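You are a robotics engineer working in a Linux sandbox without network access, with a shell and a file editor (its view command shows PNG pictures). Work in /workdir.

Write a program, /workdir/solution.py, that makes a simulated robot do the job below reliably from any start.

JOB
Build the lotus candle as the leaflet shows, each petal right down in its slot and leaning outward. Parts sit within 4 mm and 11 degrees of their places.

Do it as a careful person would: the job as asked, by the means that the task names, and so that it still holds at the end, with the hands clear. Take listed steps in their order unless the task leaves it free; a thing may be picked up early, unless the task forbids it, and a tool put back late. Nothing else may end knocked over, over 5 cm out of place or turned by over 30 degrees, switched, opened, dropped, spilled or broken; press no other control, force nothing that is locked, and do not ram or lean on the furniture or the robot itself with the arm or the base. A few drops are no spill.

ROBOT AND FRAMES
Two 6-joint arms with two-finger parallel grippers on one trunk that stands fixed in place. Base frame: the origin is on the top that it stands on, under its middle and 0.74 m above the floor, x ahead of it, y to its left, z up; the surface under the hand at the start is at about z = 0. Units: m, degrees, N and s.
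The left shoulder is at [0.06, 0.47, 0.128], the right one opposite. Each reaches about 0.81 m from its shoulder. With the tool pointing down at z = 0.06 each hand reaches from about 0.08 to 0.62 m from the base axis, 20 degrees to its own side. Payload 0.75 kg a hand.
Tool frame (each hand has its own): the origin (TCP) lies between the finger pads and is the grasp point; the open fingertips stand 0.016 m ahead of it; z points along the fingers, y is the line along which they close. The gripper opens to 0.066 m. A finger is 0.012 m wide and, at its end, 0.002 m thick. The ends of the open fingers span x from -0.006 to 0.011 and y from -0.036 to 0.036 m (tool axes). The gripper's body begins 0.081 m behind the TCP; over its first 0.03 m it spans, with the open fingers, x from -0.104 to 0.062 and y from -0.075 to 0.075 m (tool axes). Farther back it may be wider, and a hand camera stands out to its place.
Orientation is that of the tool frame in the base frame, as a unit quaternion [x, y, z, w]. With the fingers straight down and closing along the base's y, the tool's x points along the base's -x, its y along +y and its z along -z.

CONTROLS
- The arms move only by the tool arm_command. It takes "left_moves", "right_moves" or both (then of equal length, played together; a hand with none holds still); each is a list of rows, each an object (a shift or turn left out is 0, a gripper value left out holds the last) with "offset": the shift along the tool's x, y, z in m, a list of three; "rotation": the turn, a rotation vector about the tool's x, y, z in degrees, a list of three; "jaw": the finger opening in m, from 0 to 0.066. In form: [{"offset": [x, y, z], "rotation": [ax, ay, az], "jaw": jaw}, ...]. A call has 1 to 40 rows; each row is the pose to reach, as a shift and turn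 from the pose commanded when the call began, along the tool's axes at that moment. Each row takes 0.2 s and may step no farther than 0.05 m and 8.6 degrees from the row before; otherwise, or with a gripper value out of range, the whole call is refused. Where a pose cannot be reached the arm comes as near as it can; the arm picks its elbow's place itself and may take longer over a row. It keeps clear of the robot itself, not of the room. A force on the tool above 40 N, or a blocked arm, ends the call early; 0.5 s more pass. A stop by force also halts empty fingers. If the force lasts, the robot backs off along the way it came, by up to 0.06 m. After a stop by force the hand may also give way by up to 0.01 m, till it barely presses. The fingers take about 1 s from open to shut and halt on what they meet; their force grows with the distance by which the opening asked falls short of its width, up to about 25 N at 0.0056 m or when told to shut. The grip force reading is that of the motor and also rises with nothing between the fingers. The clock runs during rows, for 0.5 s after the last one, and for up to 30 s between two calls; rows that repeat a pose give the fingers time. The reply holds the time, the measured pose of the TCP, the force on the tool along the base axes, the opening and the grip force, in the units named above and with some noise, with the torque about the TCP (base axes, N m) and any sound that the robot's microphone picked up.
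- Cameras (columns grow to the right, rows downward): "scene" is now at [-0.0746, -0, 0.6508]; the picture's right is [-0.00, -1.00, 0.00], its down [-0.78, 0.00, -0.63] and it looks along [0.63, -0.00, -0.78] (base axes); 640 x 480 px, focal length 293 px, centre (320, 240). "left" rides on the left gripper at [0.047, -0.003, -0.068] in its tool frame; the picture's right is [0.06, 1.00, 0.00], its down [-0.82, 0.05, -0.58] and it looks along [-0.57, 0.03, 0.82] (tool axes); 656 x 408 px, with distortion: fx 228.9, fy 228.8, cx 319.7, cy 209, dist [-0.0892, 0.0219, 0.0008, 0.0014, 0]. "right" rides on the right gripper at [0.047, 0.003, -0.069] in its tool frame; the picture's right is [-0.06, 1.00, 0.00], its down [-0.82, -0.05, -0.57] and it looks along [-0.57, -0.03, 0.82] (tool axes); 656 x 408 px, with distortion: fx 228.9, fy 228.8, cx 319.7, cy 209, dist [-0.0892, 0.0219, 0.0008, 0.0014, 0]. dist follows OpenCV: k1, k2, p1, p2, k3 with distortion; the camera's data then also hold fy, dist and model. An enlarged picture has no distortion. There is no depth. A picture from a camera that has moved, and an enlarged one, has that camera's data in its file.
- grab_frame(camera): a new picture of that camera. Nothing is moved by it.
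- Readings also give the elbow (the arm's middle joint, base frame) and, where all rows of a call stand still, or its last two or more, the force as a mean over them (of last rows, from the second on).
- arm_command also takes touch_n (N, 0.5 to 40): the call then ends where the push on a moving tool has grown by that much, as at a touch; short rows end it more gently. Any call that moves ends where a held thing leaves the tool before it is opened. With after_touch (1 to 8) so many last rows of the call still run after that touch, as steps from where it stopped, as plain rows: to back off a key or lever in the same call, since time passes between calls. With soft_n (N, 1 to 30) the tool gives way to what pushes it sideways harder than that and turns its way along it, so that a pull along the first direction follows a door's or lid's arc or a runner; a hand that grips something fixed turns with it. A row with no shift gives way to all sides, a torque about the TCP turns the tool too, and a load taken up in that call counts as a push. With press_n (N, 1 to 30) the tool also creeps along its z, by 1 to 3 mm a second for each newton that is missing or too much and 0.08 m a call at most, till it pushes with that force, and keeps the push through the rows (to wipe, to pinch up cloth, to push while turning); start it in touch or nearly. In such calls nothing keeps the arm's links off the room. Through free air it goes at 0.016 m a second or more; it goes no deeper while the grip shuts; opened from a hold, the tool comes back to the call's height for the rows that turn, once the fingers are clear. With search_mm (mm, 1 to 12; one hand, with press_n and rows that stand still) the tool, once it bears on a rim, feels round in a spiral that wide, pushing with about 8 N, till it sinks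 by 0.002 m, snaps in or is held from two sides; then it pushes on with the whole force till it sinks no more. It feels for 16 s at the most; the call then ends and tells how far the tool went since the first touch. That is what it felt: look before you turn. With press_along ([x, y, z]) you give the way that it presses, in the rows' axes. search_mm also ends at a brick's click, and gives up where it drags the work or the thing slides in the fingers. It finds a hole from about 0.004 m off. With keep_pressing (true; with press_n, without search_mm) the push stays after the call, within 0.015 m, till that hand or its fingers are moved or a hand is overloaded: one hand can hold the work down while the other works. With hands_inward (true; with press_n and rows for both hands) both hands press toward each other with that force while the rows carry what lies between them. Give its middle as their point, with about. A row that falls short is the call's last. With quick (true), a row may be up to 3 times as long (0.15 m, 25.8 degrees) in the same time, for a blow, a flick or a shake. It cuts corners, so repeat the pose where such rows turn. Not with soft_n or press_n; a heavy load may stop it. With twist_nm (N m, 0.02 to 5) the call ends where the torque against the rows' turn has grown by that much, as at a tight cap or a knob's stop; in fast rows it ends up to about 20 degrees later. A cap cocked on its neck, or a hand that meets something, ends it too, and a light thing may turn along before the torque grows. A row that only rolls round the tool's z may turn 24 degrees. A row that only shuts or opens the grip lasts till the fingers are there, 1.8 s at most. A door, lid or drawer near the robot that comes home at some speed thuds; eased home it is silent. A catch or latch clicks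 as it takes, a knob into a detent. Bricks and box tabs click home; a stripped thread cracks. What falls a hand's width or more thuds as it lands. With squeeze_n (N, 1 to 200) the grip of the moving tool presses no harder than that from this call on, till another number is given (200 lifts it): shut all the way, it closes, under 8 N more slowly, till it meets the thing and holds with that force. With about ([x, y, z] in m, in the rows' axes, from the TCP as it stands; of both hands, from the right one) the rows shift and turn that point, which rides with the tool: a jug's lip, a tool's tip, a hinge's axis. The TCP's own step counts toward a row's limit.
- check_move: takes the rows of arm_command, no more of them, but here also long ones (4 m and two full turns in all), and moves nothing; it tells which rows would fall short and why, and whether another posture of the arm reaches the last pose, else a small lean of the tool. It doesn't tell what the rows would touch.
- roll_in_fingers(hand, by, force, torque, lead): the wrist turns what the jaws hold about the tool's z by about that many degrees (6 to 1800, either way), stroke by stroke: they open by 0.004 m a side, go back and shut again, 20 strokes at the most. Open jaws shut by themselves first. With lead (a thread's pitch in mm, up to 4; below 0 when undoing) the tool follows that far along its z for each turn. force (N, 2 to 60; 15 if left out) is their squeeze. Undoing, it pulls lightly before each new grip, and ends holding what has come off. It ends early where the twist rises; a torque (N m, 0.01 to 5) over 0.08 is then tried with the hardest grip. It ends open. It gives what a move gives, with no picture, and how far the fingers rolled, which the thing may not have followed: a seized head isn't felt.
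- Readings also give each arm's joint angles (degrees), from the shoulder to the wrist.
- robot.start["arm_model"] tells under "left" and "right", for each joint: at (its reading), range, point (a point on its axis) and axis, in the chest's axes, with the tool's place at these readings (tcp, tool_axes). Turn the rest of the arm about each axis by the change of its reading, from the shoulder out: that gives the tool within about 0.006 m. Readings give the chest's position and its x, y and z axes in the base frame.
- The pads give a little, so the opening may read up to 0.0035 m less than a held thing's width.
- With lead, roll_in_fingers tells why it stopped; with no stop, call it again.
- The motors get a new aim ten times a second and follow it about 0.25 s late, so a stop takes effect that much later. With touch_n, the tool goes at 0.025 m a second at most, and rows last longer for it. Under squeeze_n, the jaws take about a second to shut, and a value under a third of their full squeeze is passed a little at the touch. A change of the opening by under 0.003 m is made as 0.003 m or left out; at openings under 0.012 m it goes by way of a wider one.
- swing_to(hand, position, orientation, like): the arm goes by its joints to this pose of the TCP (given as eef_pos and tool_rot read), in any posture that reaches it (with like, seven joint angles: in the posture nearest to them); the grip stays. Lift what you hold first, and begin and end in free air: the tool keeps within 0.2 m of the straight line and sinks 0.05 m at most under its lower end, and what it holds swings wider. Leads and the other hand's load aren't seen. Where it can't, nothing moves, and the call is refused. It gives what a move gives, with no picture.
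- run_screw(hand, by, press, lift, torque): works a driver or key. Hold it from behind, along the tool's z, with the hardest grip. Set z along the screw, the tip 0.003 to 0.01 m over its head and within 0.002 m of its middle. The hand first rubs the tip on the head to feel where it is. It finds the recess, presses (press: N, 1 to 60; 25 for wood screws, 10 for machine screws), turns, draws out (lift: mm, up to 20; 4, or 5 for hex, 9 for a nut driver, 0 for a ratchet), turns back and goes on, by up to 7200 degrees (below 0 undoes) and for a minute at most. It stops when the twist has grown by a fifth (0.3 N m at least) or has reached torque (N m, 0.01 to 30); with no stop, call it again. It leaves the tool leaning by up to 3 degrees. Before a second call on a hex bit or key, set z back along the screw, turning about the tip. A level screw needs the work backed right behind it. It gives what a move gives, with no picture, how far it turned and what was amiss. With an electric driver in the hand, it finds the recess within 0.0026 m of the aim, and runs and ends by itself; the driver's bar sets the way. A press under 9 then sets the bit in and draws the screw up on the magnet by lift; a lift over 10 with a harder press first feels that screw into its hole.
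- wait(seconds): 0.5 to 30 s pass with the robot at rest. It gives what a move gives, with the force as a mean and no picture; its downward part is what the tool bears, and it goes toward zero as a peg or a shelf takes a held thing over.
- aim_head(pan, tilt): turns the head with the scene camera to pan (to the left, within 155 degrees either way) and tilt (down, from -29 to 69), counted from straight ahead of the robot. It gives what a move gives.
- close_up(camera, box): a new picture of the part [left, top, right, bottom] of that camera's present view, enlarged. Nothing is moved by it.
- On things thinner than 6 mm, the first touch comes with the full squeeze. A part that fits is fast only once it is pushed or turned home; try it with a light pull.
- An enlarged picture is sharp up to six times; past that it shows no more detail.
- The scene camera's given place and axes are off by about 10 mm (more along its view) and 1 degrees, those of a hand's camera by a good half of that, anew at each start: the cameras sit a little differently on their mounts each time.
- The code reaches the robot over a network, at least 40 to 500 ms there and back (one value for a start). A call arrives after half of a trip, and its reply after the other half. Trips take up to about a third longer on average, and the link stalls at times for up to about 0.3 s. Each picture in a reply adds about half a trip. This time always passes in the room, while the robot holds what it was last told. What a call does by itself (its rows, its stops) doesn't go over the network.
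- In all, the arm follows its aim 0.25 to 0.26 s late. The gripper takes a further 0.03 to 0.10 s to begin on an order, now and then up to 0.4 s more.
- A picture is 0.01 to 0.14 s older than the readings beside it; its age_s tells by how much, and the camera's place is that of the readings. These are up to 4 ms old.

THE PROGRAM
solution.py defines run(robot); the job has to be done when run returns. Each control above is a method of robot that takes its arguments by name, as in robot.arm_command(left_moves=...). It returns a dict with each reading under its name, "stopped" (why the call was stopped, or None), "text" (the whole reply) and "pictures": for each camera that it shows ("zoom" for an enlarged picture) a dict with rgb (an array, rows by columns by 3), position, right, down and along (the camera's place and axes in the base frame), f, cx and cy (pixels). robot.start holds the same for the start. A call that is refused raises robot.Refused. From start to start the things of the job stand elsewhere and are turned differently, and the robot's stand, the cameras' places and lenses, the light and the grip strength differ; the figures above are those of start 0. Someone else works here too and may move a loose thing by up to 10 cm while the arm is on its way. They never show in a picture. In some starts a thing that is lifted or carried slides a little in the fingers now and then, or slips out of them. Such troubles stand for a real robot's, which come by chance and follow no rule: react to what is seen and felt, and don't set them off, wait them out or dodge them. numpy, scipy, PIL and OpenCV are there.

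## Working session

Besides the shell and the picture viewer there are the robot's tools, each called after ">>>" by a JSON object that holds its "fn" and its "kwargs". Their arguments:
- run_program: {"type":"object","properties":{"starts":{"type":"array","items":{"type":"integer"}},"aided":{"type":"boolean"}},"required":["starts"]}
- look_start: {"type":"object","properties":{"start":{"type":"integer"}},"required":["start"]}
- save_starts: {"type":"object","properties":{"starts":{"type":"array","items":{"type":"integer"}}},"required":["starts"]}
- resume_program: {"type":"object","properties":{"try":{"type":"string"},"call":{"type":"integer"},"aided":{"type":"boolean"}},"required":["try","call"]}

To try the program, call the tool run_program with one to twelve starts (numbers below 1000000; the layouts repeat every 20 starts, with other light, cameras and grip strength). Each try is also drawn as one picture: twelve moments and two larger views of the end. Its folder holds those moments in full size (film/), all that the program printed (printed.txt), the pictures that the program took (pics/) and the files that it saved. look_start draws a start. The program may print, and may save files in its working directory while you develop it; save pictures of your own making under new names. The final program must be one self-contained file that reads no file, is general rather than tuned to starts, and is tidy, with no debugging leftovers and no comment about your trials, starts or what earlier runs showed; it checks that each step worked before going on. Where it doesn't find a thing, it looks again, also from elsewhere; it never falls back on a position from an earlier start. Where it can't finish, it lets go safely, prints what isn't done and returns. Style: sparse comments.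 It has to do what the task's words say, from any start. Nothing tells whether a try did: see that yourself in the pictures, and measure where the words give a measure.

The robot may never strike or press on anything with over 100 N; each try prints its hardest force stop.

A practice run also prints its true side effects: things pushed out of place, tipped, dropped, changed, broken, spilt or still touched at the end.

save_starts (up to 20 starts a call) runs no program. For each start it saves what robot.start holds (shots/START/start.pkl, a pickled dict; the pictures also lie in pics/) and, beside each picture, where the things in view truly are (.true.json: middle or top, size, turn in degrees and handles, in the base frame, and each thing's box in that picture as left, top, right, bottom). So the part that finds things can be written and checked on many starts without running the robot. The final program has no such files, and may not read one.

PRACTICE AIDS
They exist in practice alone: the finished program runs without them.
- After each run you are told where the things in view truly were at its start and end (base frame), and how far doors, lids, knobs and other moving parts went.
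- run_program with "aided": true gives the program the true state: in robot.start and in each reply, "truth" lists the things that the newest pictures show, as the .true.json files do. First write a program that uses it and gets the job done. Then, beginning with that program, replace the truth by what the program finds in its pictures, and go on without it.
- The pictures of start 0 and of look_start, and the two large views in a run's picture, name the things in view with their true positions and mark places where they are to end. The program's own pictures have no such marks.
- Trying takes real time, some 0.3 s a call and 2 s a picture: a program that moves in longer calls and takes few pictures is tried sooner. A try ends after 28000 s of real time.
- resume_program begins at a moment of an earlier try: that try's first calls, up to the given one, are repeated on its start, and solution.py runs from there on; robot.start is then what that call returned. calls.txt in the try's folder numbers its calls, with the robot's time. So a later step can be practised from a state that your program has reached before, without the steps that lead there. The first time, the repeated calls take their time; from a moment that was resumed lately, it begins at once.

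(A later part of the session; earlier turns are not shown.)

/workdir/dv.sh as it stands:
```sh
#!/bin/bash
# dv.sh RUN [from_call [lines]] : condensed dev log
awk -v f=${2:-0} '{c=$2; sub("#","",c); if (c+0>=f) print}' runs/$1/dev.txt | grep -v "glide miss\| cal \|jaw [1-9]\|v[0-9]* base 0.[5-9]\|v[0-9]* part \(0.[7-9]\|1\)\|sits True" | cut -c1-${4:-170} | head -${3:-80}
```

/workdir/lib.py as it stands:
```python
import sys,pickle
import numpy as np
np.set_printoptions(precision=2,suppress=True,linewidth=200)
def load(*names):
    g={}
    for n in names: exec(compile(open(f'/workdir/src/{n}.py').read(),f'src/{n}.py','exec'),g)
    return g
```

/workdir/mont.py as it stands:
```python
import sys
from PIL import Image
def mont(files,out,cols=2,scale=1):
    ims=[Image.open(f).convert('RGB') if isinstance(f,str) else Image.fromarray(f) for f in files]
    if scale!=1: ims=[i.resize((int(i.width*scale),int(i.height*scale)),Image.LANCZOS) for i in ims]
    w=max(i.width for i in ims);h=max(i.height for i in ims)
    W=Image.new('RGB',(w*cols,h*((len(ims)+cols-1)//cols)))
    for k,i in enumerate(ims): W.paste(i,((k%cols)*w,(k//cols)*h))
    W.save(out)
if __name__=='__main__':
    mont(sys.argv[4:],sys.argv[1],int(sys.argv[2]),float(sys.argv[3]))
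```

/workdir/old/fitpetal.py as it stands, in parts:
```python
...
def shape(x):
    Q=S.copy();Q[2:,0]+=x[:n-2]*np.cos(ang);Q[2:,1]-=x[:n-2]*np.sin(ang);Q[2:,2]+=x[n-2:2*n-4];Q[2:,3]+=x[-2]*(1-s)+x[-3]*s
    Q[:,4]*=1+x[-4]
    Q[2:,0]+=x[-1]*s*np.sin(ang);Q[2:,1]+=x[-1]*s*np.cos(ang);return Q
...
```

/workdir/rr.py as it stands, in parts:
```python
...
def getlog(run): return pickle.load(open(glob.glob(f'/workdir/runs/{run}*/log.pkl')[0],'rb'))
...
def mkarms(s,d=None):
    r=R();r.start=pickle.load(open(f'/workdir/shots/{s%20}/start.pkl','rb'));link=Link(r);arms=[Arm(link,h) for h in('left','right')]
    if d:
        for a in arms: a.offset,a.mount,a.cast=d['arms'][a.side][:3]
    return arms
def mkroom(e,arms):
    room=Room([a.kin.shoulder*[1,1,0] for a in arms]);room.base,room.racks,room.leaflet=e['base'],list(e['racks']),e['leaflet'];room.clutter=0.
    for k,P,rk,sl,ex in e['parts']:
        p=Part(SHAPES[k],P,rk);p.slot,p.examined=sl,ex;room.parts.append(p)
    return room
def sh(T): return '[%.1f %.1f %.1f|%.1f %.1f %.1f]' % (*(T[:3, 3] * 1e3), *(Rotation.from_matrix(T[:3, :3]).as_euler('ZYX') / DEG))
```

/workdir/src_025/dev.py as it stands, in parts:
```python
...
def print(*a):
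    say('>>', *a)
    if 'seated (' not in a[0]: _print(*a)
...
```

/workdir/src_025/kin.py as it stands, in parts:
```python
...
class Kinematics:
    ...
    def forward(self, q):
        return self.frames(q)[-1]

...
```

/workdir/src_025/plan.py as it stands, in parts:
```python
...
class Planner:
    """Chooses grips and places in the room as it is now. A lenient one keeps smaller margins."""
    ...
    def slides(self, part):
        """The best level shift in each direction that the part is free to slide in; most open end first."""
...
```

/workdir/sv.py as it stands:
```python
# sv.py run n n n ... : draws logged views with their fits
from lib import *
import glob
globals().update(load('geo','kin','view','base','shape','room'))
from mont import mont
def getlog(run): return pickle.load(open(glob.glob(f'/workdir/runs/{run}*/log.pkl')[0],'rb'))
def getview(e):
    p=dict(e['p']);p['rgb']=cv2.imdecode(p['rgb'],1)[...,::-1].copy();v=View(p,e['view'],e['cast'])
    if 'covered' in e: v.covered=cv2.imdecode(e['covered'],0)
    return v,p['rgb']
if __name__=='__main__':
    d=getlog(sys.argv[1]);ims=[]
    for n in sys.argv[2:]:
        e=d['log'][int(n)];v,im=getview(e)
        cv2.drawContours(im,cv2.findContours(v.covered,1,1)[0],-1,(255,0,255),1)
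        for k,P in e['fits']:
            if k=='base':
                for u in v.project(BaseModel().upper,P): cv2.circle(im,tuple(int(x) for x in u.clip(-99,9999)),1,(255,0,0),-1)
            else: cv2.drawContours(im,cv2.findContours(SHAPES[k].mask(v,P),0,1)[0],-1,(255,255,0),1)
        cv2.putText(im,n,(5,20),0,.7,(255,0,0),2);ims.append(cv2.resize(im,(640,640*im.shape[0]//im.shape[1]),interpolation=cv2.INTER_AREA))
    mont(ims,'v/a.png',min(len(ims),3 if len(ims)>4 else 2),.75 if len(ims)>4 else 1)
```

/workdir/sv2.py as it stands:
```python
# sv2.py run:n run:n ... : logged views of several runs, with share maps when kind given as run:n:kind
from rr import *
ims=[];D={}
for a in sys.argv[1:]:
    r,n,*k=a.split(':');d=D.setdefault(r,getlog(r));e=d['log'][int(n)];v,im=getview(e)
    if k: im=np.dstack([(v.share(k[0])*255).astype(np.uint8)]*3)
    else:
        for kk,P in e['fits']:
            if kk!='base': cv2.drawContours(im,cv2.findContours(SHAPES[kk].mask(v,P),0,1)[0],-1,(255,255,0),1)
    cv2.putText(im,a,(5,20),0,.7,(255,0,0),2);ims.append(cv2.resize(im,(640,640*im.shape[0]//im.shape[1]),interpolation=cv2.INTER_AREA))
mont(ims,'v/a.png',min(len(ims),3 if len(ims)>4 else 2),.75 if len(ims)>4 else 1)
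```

View /workdir/v/a.png

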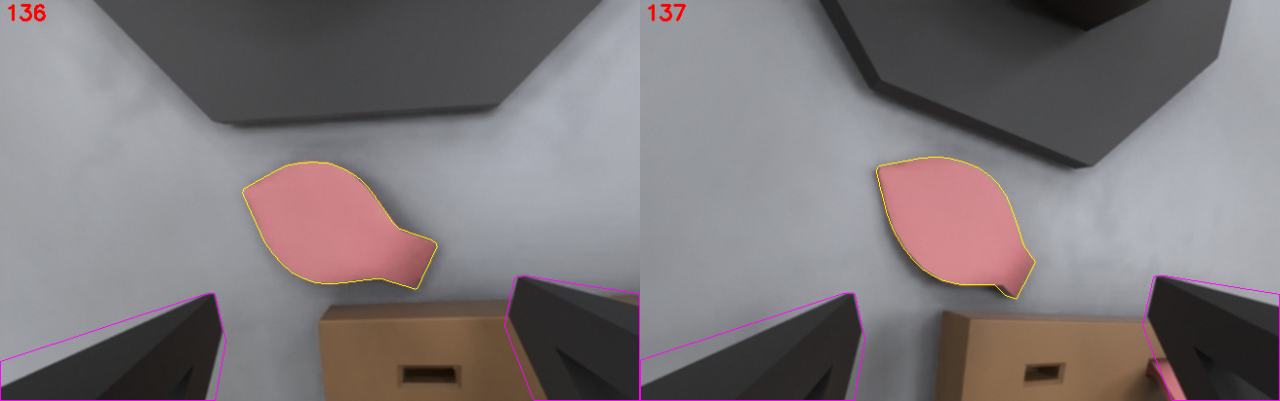

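```bash
cd /workdir && n=$(grep "DROP" runs/026_start54/dev.txt | tail -1 | awk '{print $2}' | tr -d '#'); ./dv.sh 026_start54 $n 400 | grep -v "jaw\|seat \|part_at\|make_room\|examine" | head -70
```

```text
 642.8 #337 DROP
 644.0 #338 CALL arm_command None ['heard: thud']
 645.7 #339 >> Trouble: dropped
 645.7 #339 recover 
 653.0 #349 survey 1s v115 2 piR(267,-191) piR(193,-258) piR(263,-261) piR(259,-331) piL(361,-116) whR(331,-186) whR(328,-238) whR(325,-291) whR(323,-343) waL(159,-32) se
 664.8 #353 identify 1s [116, 117] ('[327.3 -101.6 11.9|-23.7 -60.1 -179.6]', False)
 664.8 #353 plan 4s right R [181.8 -257.3 7.9|-1.0 2.7 1.0]->('pink', 5) p0 k0.0 c0.3 open13
 697.3 #370   v123 part 0.67 n82 [-0.0 0.0 0.0|-0.0 0.0 -0.1]
 703.3 #375 >> The pink petal is seated (10 of 19).
 703.3 #375 plan 4s right R [255.3 -190.9 7.9|-2.5 3.0 0.5]->('pink', 1) p-29 k0.0 c0.4 open13
 734.8 #393 >> The pink petal is seated (11 of 19).
 734.8 #393 plan 3s right R [251.7 -260.9 7.9|-1.4 2.8 1.0]->('pink', 4) p0 k0.5 c0.8 open13
 757.0 #404   v137 part 0.69 n72 [0.2 0.0 -0.3|-0.1 0.4 0.4]
 763.2 #409 >> The pink petal is seated (12 of 19).
 763.2 #409 plan 2s right R [248.1 -330.9 7.8|-0.4 2.8 1.1]->('pink', 2) p-20 k0.3 c1.2 open13
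 796.3 #427 >> The pink petal is seated (13 of 19).
 796.3 #427 plan 2s None
 796.3 #427 plan 3s None
 796.3 #427 push 
 806.8 #429 CALL check_move None ['every row is in reach']
 825.2 #443 survey 1s v150 2 piL(314,-116) whR(330,-186) whR(328,-238) whR(325,-291) whR(323,-343) waL(159,-32) seated 13
 840.0 #448 identify 1s [151, 152] ('[300.3 -82.5 12.4|-66.8 -59.2 179.8]', False)
 840.0 #448 plan 4s None
 840.0 #448 plan 4s None
 840.0 #448 push 
 860.2 #451 CALL check_move None ['every row is in reach']
 881.0 #468 survey 1s v156 2 piL(285,-104) whR(330,-186) whR(328,-238) whR(325,-291) whR(323,-343) waL(159,-32) seated 13
 896.2 #472 identify 1s [157, 158] ('[282.2 -68.1 12.0|-83.7 -60.2 178.5]', False)
 896.2 #472 plan 2s None
 896.2 #472 plan 3s None
 896.2 #472 push 
 907.6 #474 CALL check_move None ['every row is in reach']
 926.6 #488 survey 1s v162 2 piL(261,-93) whR(330,-186) whR(328,-238) whR(325,-291) whR(323,-343) waL(159,-32) seated 13
 941.4 #492 identify 0s [163, 164] ('[275.9 -59.7 12.8|-114.2 -58.7 -178.9]', False)
 941.4 #492 plan 3s None
 941.4 #492 plan 3s None
 941.4 #492 push 
 951.6 #494 CALL check_move None ['every row is in reach']
 971.4 #509 survey 1s v168 2 piL(241,-98) whR(330,-186) whR(328,-238) whR(325,-291) whR(323,-343) waL(159,-32) seated 13
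 983.8 #513 identify 1s [169, 170] ('[250.9 -62.9 11.7|-106.8 -60.6 -179.2]', False)
 983.8 #513 plan 3s None
 983.8 #513 plan 6s None
 983.8 #513 push 
 997.8 #515 CALL check_move None ['every row is in reach']
1016.9 #531 survey 1s v174 2 piL(223,-85) whR(330,-186) whR(328,-238) whR(325,-291) whR(323,-343) waL(158,-32) seated 13
1028.5 #535 identify 1s [175, 176] ('[240.2 -52.5 11.6|-117.0 -60.7 -179.5]', False)
1028.5 #535 plan 3s None
1028.5 #535 plan 4s None
1028.5 #535 push 
1040.8 #537 CALL check_move None ['every row is in reach']
1060.5 #553 survey 2s v180 2 piL(205,-80) whR(330,-186) whR(328,-238) whR(325,-291) whR(323,-343) waL(159,-32) seated 13
1073.5 #557 identify 1s [181, 182] ('[228.6 -51.1 11.7|-129.2 -60.9 -178.5]', False)
1073.5 #557 plan 3s None
1073.5 #557 plan 3s None
1073.5 #557 push 
1091.5 #560 CALL check_move None ['every row is in reach']
1116.0 #578 survey 1s v186 2 piL(196,-94) whR(330,-186) whR(328,-238) whR(325,-291) whR(323,-343) waL(159,-32) seated 13
1129.2 #582 identify 1s [187, 188] ('[216.7 -63.9 11.9|-125.4 -60.4 -178.6]', False)
1129.2 #582 plan 5s None
1129.2 #582 plan 4s None
1129.2 #582 push 
1149.8 #585 CALL check_move None ['every row is in reach']
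1172.2 #602 survey 1s v192 2 piL(211,-94) whR(330,-186) whR(328,-238) whR(325,-291) whR(323,-343) waL(158,-32) seated 13
1184.2 #606 identify 1s [193, 194] ('[233.2 -64.2 11.8|-126.4 -60.5 -178.6]', False)
1184.2 #606 plan 4s None
1184.2 #606 plan 5s None
1229.8 #615 lay [150.0 0.0 0.5|90.0 0.0 0.0]
1284.7 #624 identify 1s [198, 199] ('[233.2 -64.2 11.8|-125.5 -60.2 -179.7]', False)
1284.7 #624 plan 5s None
1284.7 #624 plan 5s None
```

```bash
cd /workdir && n=$(grep "DROP" runs/026_start51/dev.txt | tail -1 | awk '{print $2}' | tr -d '#'); ./dv.sh 026_start51 $n 400 | grep -v "jaw\|seat \|part_at\|make_room\|examine" | head -70
```

```text
1511.5 #733 DROP
1514.4 #735 >> Trouble: dropped
1514.4 #735 recover 
1521.5 #745 survey 5s v224 2 blL(359,-172) piR(354,-315) piR(337,-454) piR(346,-385) piL(387,-172) whR(419,-314) whR(412,-366) whR(400,-470) whR(406,-418) waL(169,-210) s
1521.5 #751 survey 6s v227 2 blL(359,-172) piR(354,-315) piR(337,-454) piR(346,-385) piL(387,-173) whR(419,-314) whR(412,-366) whR(400,-470) whR(406,-418) waL(169,-210) s
1542.5 #755 identify 1s [228, 229] ('[374.9 -150.5 26.7|-62.5 27.3 -1.0]', False)
1542.5 #755 plan 2s None
1542.5 #755 plan 2s None
1552.0 #757 >> Not seated: blue petal 7, pink petal 6, pink petal 1, pink petal 3, pink petal 5, white petal 1, white petal 2, white petal 3, white petal 4, candle 1
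```

```bash
cd /workdir && ./dv.sh 026_start51 100 900 | grep  "identify\|plan\|push\|>>\|lay\|DROP" | cut -c1-140 | awk 'NR<=48'; python sv2.py 026_start51:226 026_start51:228 026_start51:229 026_start54:193 026_start54:194 026_start54:116
```

```text
 214.5 #114 >> The blue petal is seated (2 of 19).
 214.5 #114 plan 3s right R [350.9 75.3 8.1|1.0 3.5 0.0]->('blue', 4) p-20 k0.6 c1.0 open13
 260.5 #138 >> The blue petal is seated (3 of 19).
 260.5 #138 plan 3s left L [299.4 329.2 1.5|-18.6 52.5 -0.3]->('blue', 6) p-40 k0.3 c3.3 open13
 302.6 #162 >> The blue petal is seated (4 of 19).
 302.6 #162 plan 2s left R [349.9 145.5 8.0|0.7 3.5 -0.1]->('blue', 3) p10 k0.0 c0.4 open13
 325.7 #170 DROP
 328.6 #172 >> Trouble: dropped
 350.1 #186 identify 1s [63, 64] ('[320.0 13.5 19.5|-20.8 -39.1 -123.3]', False)
 350.1 #186 plan 2s left R [279.2 144.1 8.0|0.4 3.4 -0.1]->('blue', 3) p9 k0.0 c0.4 open13
 384.1 #205 >> The blue petal is seated (5 of 19).
 384.1 #205 plan 7s left L [260.2 280.7 1.5|-131.2 52.7 -0.5]->('table', ('blue', 1)) p-99 k1.0 c2.0 open13
 406.5 #214 lay [159.6 -16.1 2.5|-120.0 53.9 0.0]
 421.2 #219 plan 2s right L [159.6 -16.1 2.0|-120.0 53.9 -0.0]->('blue', 1) p-20 k0.0 c0.1 open13
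 466.9 #241 >> The blue petal is seated (6 of 19).
 466.9 #241 plan 2s None
 466.9 #241 plan 2s None
 466.9 #241 push 
 512.2 #263 identify 0s [86, 87] ('[504.6 251.1 1.6|145.5 52.8 -0.7]', False)
 520.9 #267 identify 1s [88, 89] ('[319.4 13.9 19.5|-20.2 -39.4 -124.2]', False)
 520.9 #267 plan 2s None
 520.9 #267 plan 2s None
 520.9 #267 push 
 564.6 #290 identify 0s [94, 95] ('[505.4 270.5 1.5|131.3 52.7 -0.0]', False)
 573.5 #294 identify 1s [96, 97] ('[319.6 13.9 19.4|-19.8 -39.7 -124.6]', False)
 573.5 #294 plan 5s left L [505.4 270.5 1.5|131.3 52.7 -0.0]->('table', ('blue', 5)) p-60 k0.0 c1.7 open13
 595.6 #302 lay [160.0 169.1 2.5|-90.0 53.9 0.0]
 614.2 #308 plan 2s right L [160.0 169.1 2.0|-90.0 53.9 0.0]->('blue', 5) p-20 k0.3 c1.5 open13
 628.4 #312 >> The blue petal is not as expected; looking again.
 646.7 #318 identify 0s [102, 103] ('[65.0 112.2 1.7|15.3 53.6 0.2]', False)
 646.7 #318 plan 7s left L [65.0 112.2 1.7|15.3 53.6 0.2]->('table', ('blue', 7)) p-70 k0.0 c0.2 open13
 665.4 #324 lay [189.6 33.9 2.5|-120.0 53.9 0.0]
 683.6 #329 plan 2s right L [189.6 33.9 2.0|-120.0 53.9 -0.0]->('blue', 7) p-20 k0.0 c0.1 open13
 733.5 #354 >> The blue petal is seated (7 of 19).
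 733.5 #354 plan 1s None
 733.5 #354 plan 1s None
 733.5 #354 push 
 780.0 #379 identify 1s [118, 119] ('[325.2 12.9 19.4|-19.6 -39.4 -123.9]', False)
 780.0 #379 plan 1s None
 780.0 #379 plan 1s None
 780.0 #379 push 
 819.5 #401 identify 1s [124, 125] ('[330.1 15.9 19.7|-27.7 -38.5 -122.8]', False)
 819.5 #401 plan 1s None
 819.5 #401 plan 1s None
 819.5 #401 push 
 858.9 #422 identify 1s [130, 131] ('[330.2 15.9 20.1|-26.5 -38.0 -123.6]', False)
 858.9 #422 plan 1s None
 858.9 #422 plan 1s None
```

View /workdir/v/a.png

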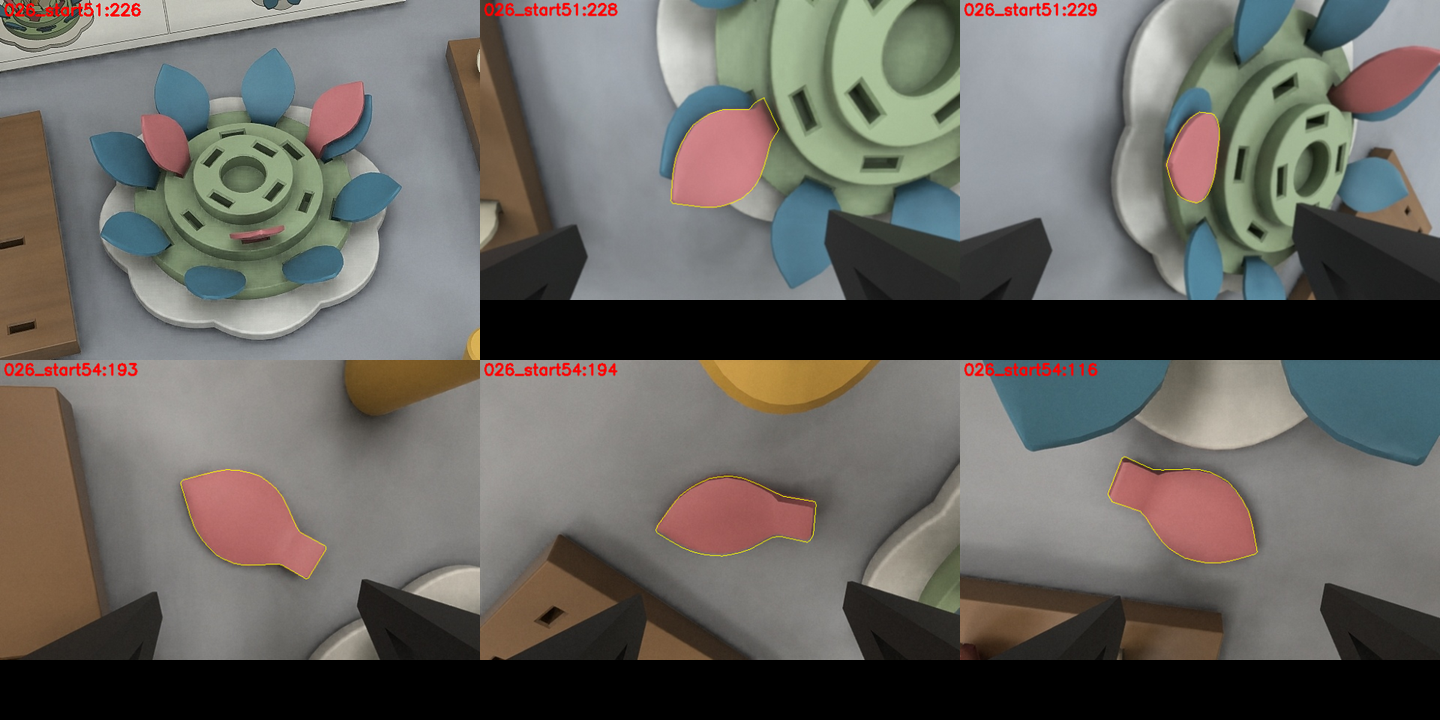

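```bash
cd /workdir && n=$(grep "DROP" runs/026_start57/dev.txt | tail -1 | awk '{print $2}' | tr -d '#'); awk -v f=$n '{c=$2; sub("#","",c); if (c+0>=f) print}' runs/026_start57/dev.txt | grep -v "part_at\|base 0\|examine" | cut -c1-150 | sed -n '1,8p;50,125p'
```

```text
1003.2 #478 DROP
1004.5 #479 CALL arm_command None ['heard: thud']
1004.5 #479   jaw 44.1 -> 44.0
1006.2 #480   jaw 0.0 -> 0.0
1006.2 #480 >> Trouble: dropped
1006.2 #480 recover 
1013.0 #490 survey 16s v170 2 whR(406,-391) whR(375,-491) whL(438,-320) waL(200,-111) seated 15
1039.1 #494 identify 1s [171, 172] ('[408.6 -341.4 22.6|26.6 81.3 -8.0]', False)
1168.2 #553   v192 part 0.43 n76 [1.1 0.1 0.1|-1.1 44.2 -1.0]
1168.2 #553   v192 part 0.35 n81 [-3.1 -0.9 1.5|-0.3 -9.1 4.3]
1168.2 #553   v192 part 0.95 n82 [3.0 0.1 1.0|-1.0 67.1 -1.4]
1168.2 #553 lay [131.5 -52.0 3.1|60.0 81.6 0.0]
1175.9 #555   v193 part 0.94 n81 [-0.1 -0.0 -0.0|-0.1 0.1 -0.1]
1180.7 #557   jaw 44.1 -> 44.0
1182.8 #558 plan 5s right L [131.5 -52.0 2.6|60.0 81.6 0.0]->('table', ('white', 1)) p-70 k0.0 c3.9 open13
1191.6 #560   v194 part 0.95 n78 [-1.9 -0.0 0.9|0.3 -0.2 0.5]
1195.3 #562   jaw 0.0 -> 30.0
1197.2 #564   v195 part 0.94 n79 [0.2 -0.6 -0.0|0.5 0.2 0.1]
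1197.2 #564 upend 
1208.0 #567   v196 part 0.79 n78 [0.1 -0.0 0.0|0.1 -0.3 -0.2]
1211.7 #569   jaw 0.0 -> 30.8
1219.3 #571   jaw 0.0 -> 30.0
1221.4 #573   v197 part 0.33 n82 [-1.3 0.0 -0.7|-2.2 6.2 -0.3]
1221.4 #573   v197 part 0.42 n78 [2.1 0.1 -0.1|0.7 50.9 0.9]
1221.4 #573   v197 part 0.33 n82 [-3.4 -0.8 1.5|-1.1 -8.9 4.3]
1221.4 #573   v197 part 0.95 n82 [2.7 0.1 1.0|-1.4 67.2 -0.8]
1221.4 #573 upend 
1227.4 #575   v198 part 0.73 n81 [0.0 0.0 0.0|-0.0 -0.3 -0.3]
1231.0 #577   jaw 0.0 -> 30.4
1239.2 #579   jaw 0.0 -> 30.0
1241.4 #581   v199 part 0.29 n85 [-0.3 -0.1 -0.3|-1.4 0.3 0.4]
1241.4 #581   v199 part 0.32 n82 [-0.5 -0.0 0.6|-1.8 31.8 0.4]
1241.4 #581   v199 part 0.34 n85 [-2.3 -1.0 0.9|-0.1 -14.1 5.0]
1241.4 #581   v199 part 0.55 n86 [4.1 0.3 1.0|-1.9 54.6 1.4]
1241.4 #581   v199 part 0.45 n85 [-0.3 -0.4 0.8|6.0 -23.4 4.2]
1241.4 #581   v199 part 0.92 n90 [3.8 0.0 1.2|-1.0 70.2 1.2]
1241.4 #581 lay [150.0 -56.9 3.1|90.0 81.6 0.0]
1249.7 #583   v200 part 0.92 n90 [-0.1 0.1 -0.0|-0.2 0.1 -0.4]
1253.5 #585   jaw 44.1 -> 44.0
1255.6 #586 plan 6s right L [150.0 -56.9 2.6|90.0 81.6 0.0]->('table', ('white', 1)) p-70 k0.0 c3.9 open13
1265.0 #588   v201 part 0.94 n78 [-2.0 -0.4 0.6|-0.1 -0.4 0.4]
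1269.3 #590   jaw 0.0 -> 30.0
1271.2 #592   v202 part 0.96 n79 [0.0 -0.3 0.1|0.1 -0.1 -0.1]
1271.2 #592 upend 
1283.4 #595   v203 part 0.86 n79 [0.2 -0.0 0.0|0.2 -0.2 0.3]
1287.1 #597   jaw 0.0 -> 30.8
1294.5 #599   jaw 0.0 -> 30.0
1296.5 #601   v204 part 0.96 n77 [4.0 -0.0 2.6|0.8 43.2 -0.5]
1296.5 #601 lay [93.1 40.0 3.5|0.0 81.6 0.0]
1305.3 #603   v205 part 0.88 n78 [0.2 -0.0 0.2|-0.0 1.5 0.3]
1307.9 #604   glide miss [0.4 1.2 1.9]
1310.0 #605   jaw 44.1 -> 44.0
1312.1 #606 plan 7s right L [93.1 40.0 2.6|0.0 81.6 0.0]->('table', ('white', 1)) p-70 k0.0 c3.9 open13
1322.9 #608   v206 part 0.95 n78 [-2.1 1.8 1.1|-0.0 0.1 0.6]
1329.3 #612   jaw 0.0 -> 30.0
1331.2 #614   v207 part 0.95 n78 [-0.3 -0.2 0.2|-0.2 0.3 -0.6]
1331.2 #614 upend 
1340.8 #616   v208 part 0.75 n79 [0.1 0.1 0.0|0.2 -0.4 0.6]
1344.5 #618   jaw 0.0 -> 30.8
1352.0 #620   jaw 0.0 -> 30.0
1354.1 #622   v209 part 0.26 n81 [-2.0 -0.2 -0.1|-0.5 3.6 -0.3]
1354.1 #622   v209 part 0.58 n78 [2.6 0.1 0.1|0.8 57.0 0.8]
1354.1 #622   v209 part 0.31 n81 [-3.1 -0.7 1.3|-0.0 -7.9 4.8]
1354.1 #622   v209 part 0.95 n82 [2.6 -0.0 1.0|-0.1 66.8 -0.9]
1354.1 #622 upend 
1360.0 #624   v210 part 0.74 n81 [-0.0 -0.0 0.0|-0.0 -0.2 -0.4]
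1363.7 #626   jaw 0.0 -> 30.4
1371.7 #628   jaw 0.0 -> 30.0
1373.8 #630   v211 part 0.35 n82 [-1.7 -0.4 0.6|-0.2 9.4 -0.7]
1373.8 #630   v211 part 0.97 n78 [2.7 -0.1 1.6|0.5 52.7 0.7]
1373.8 #630 lay [131.5 -52.0 3.3|60.0 81.6 0.0]
1381.2 #632   v212 part 0.95 n78 [-0.1 -0.0 -0.0|-0.1 0.6 0.1]
1386.0 #634   jaw 44.1 -> 44.0
1388.1 #635 plan 5s right L [131.5 -52.0 2.6|60.0 81.6 0.0]->('table', ('white', 1)) p-70 k0.0 c3.9 open13
1396.0 #637   v213 part 0.95 n78 [-1.9 -0.2 -0.6|-0.1 -0.2 0.5]
1402.9 #641   jaw 0.0 -> 30.0
1404.8 #643   v214 part 0.94 n79 [0.2 -0.7 0.2|0.2 -0.0 0.2]
1404.8 #643 upend 
1416.3 #646   v215 part 0.86 n79 [0.2 -0.0 0.0|0.0 0.1 -0.4]
1420.0 #648   jaw 0.0 -> 30.8
1427.5 #650   jaw 0.0 -> 30.0
1429.6 #652   v216 part 0.97 n75 [3.2 -0.0 3.1|0.7 33.2 -0.4]
1429.6 #652 upend 
1437.4 #654   v217 part 0.79 n78 [1.8 0.0 -2.2|-0.4 0.7 0.8]
```

```bash
cd /workdir
cat > t33.py <<'E'
from rr import *
d=getlog('026_start51');arms=mkarms(51,d)
K={a.side:a for a in arms}
for m in d['moves']:
    if 354<=m['call']<368 or 379<=m['call']<390: print(m['call'],m['side'],sh(K[m['side']].kin.forward(m['goal'])),np.round((K[m['side']].kin.forward(m['end'])-K[m['side']].kin.forward(m['goal']))[:3,3]*1e3,1))
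room=mkroom(d['log'][120]['room'],arms);p=[p for p in room.parts if p.shape.kind=='blue' and not p.slot][0];print(sh(p.pose),p.middle*1e3,sh(room.base))
pl=Planner(room,arms,True);print(np.round(np.array(pl.slides(p))[:,:2]*1e3).tolist())
E
python t33.py; python sv.py 026_start51 118 119 120 124
```

```text
354 right [315.3 -470.0 387.1|180.0 20.0 180.0] [-1.8 -1.   0.6]
356 left [318.4 45.7 134.8|178.2 -14.0 -165.6] [ 0.6 -0.2  0.2]
358 left [318.4 45.7 74.5|178.2 -14.0 -165.6] [ 1.4 -0.6  1.3]
360 left [308.8 35.5 36.3|178.2 -14.0 -165.6] [ 1.3 -0.3  2. ]
361 left [308.8 35.5 36.3|178.2 -14.0 -165.6] [0.4 0.9 1.8]
362 left [308.8 35.5 36.3|178.2 -14.0 -165.6] [ 1.  -0.5  2. ]
363 left [308.8 35.5 36.3|178.2 -14.0 -165.6] [-0.   0.2  1.8]
364 left [338.8 35.5 36.3|178.2 -14.0 -165.6] [-2.4 -1.1 -0.4]
365 left [332.8 35.5 36.3|178.2 -14.0 -165.6] [ 0.3 -1.3 -0.6]
366 left [333.1 34.2 75.6|178.3 -13.9 -165.4] [ 0.   0.3 -1.4]
367 left [315.3 470.0 387.1|180.0 20.0 180.0] [-2.   1.2 -0.8]
379 left [312.1 50.8 138.8|-180.0 -0.0 -160.0] [ 0.8  0.6 -2.1]
381 left [312.1 50.8 77.3|-180.0 0.0 -160.0] [-0.7  0.6 -1.2]
383 left [312.2 37.3 39.1|-180.0 0.0 -160.0] [ 1.  -0.7  0.7]
384 left [312.2 37.3 39.1|-180.0 0.0 -160.0] [-0.1  0.8 -0.7]
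385 left [312.2 37.3 39.1|-180.0 -0.0 -160.0] [-0.1  0.7 -0.6]
386 left [342.2 37.3 39.1|-180.0 0.0 -160.0] [-0.6  0.  -0.5]
387 left [336.2 37.3 39.1|-180.0 0.0 -160.0] [-0.  -0.5 -0.8]
388 left [336.2 36.7 78.3|179.9 0.1 -159.9] [-0.7  0.5 -0.3]
389 left [315.3 470.0 387.1|180.0 20.0 180.0] [ 0.1  1.6 -0.9]
[325.2 12.9 19.4|-19.6 -39.4 -123.9] [359.85  31.61  15.66] [350.8 -93.4 0.0|-3.0 0.0 0.0]
[[25.0, 0.0], [24.0, 6.0]]
```

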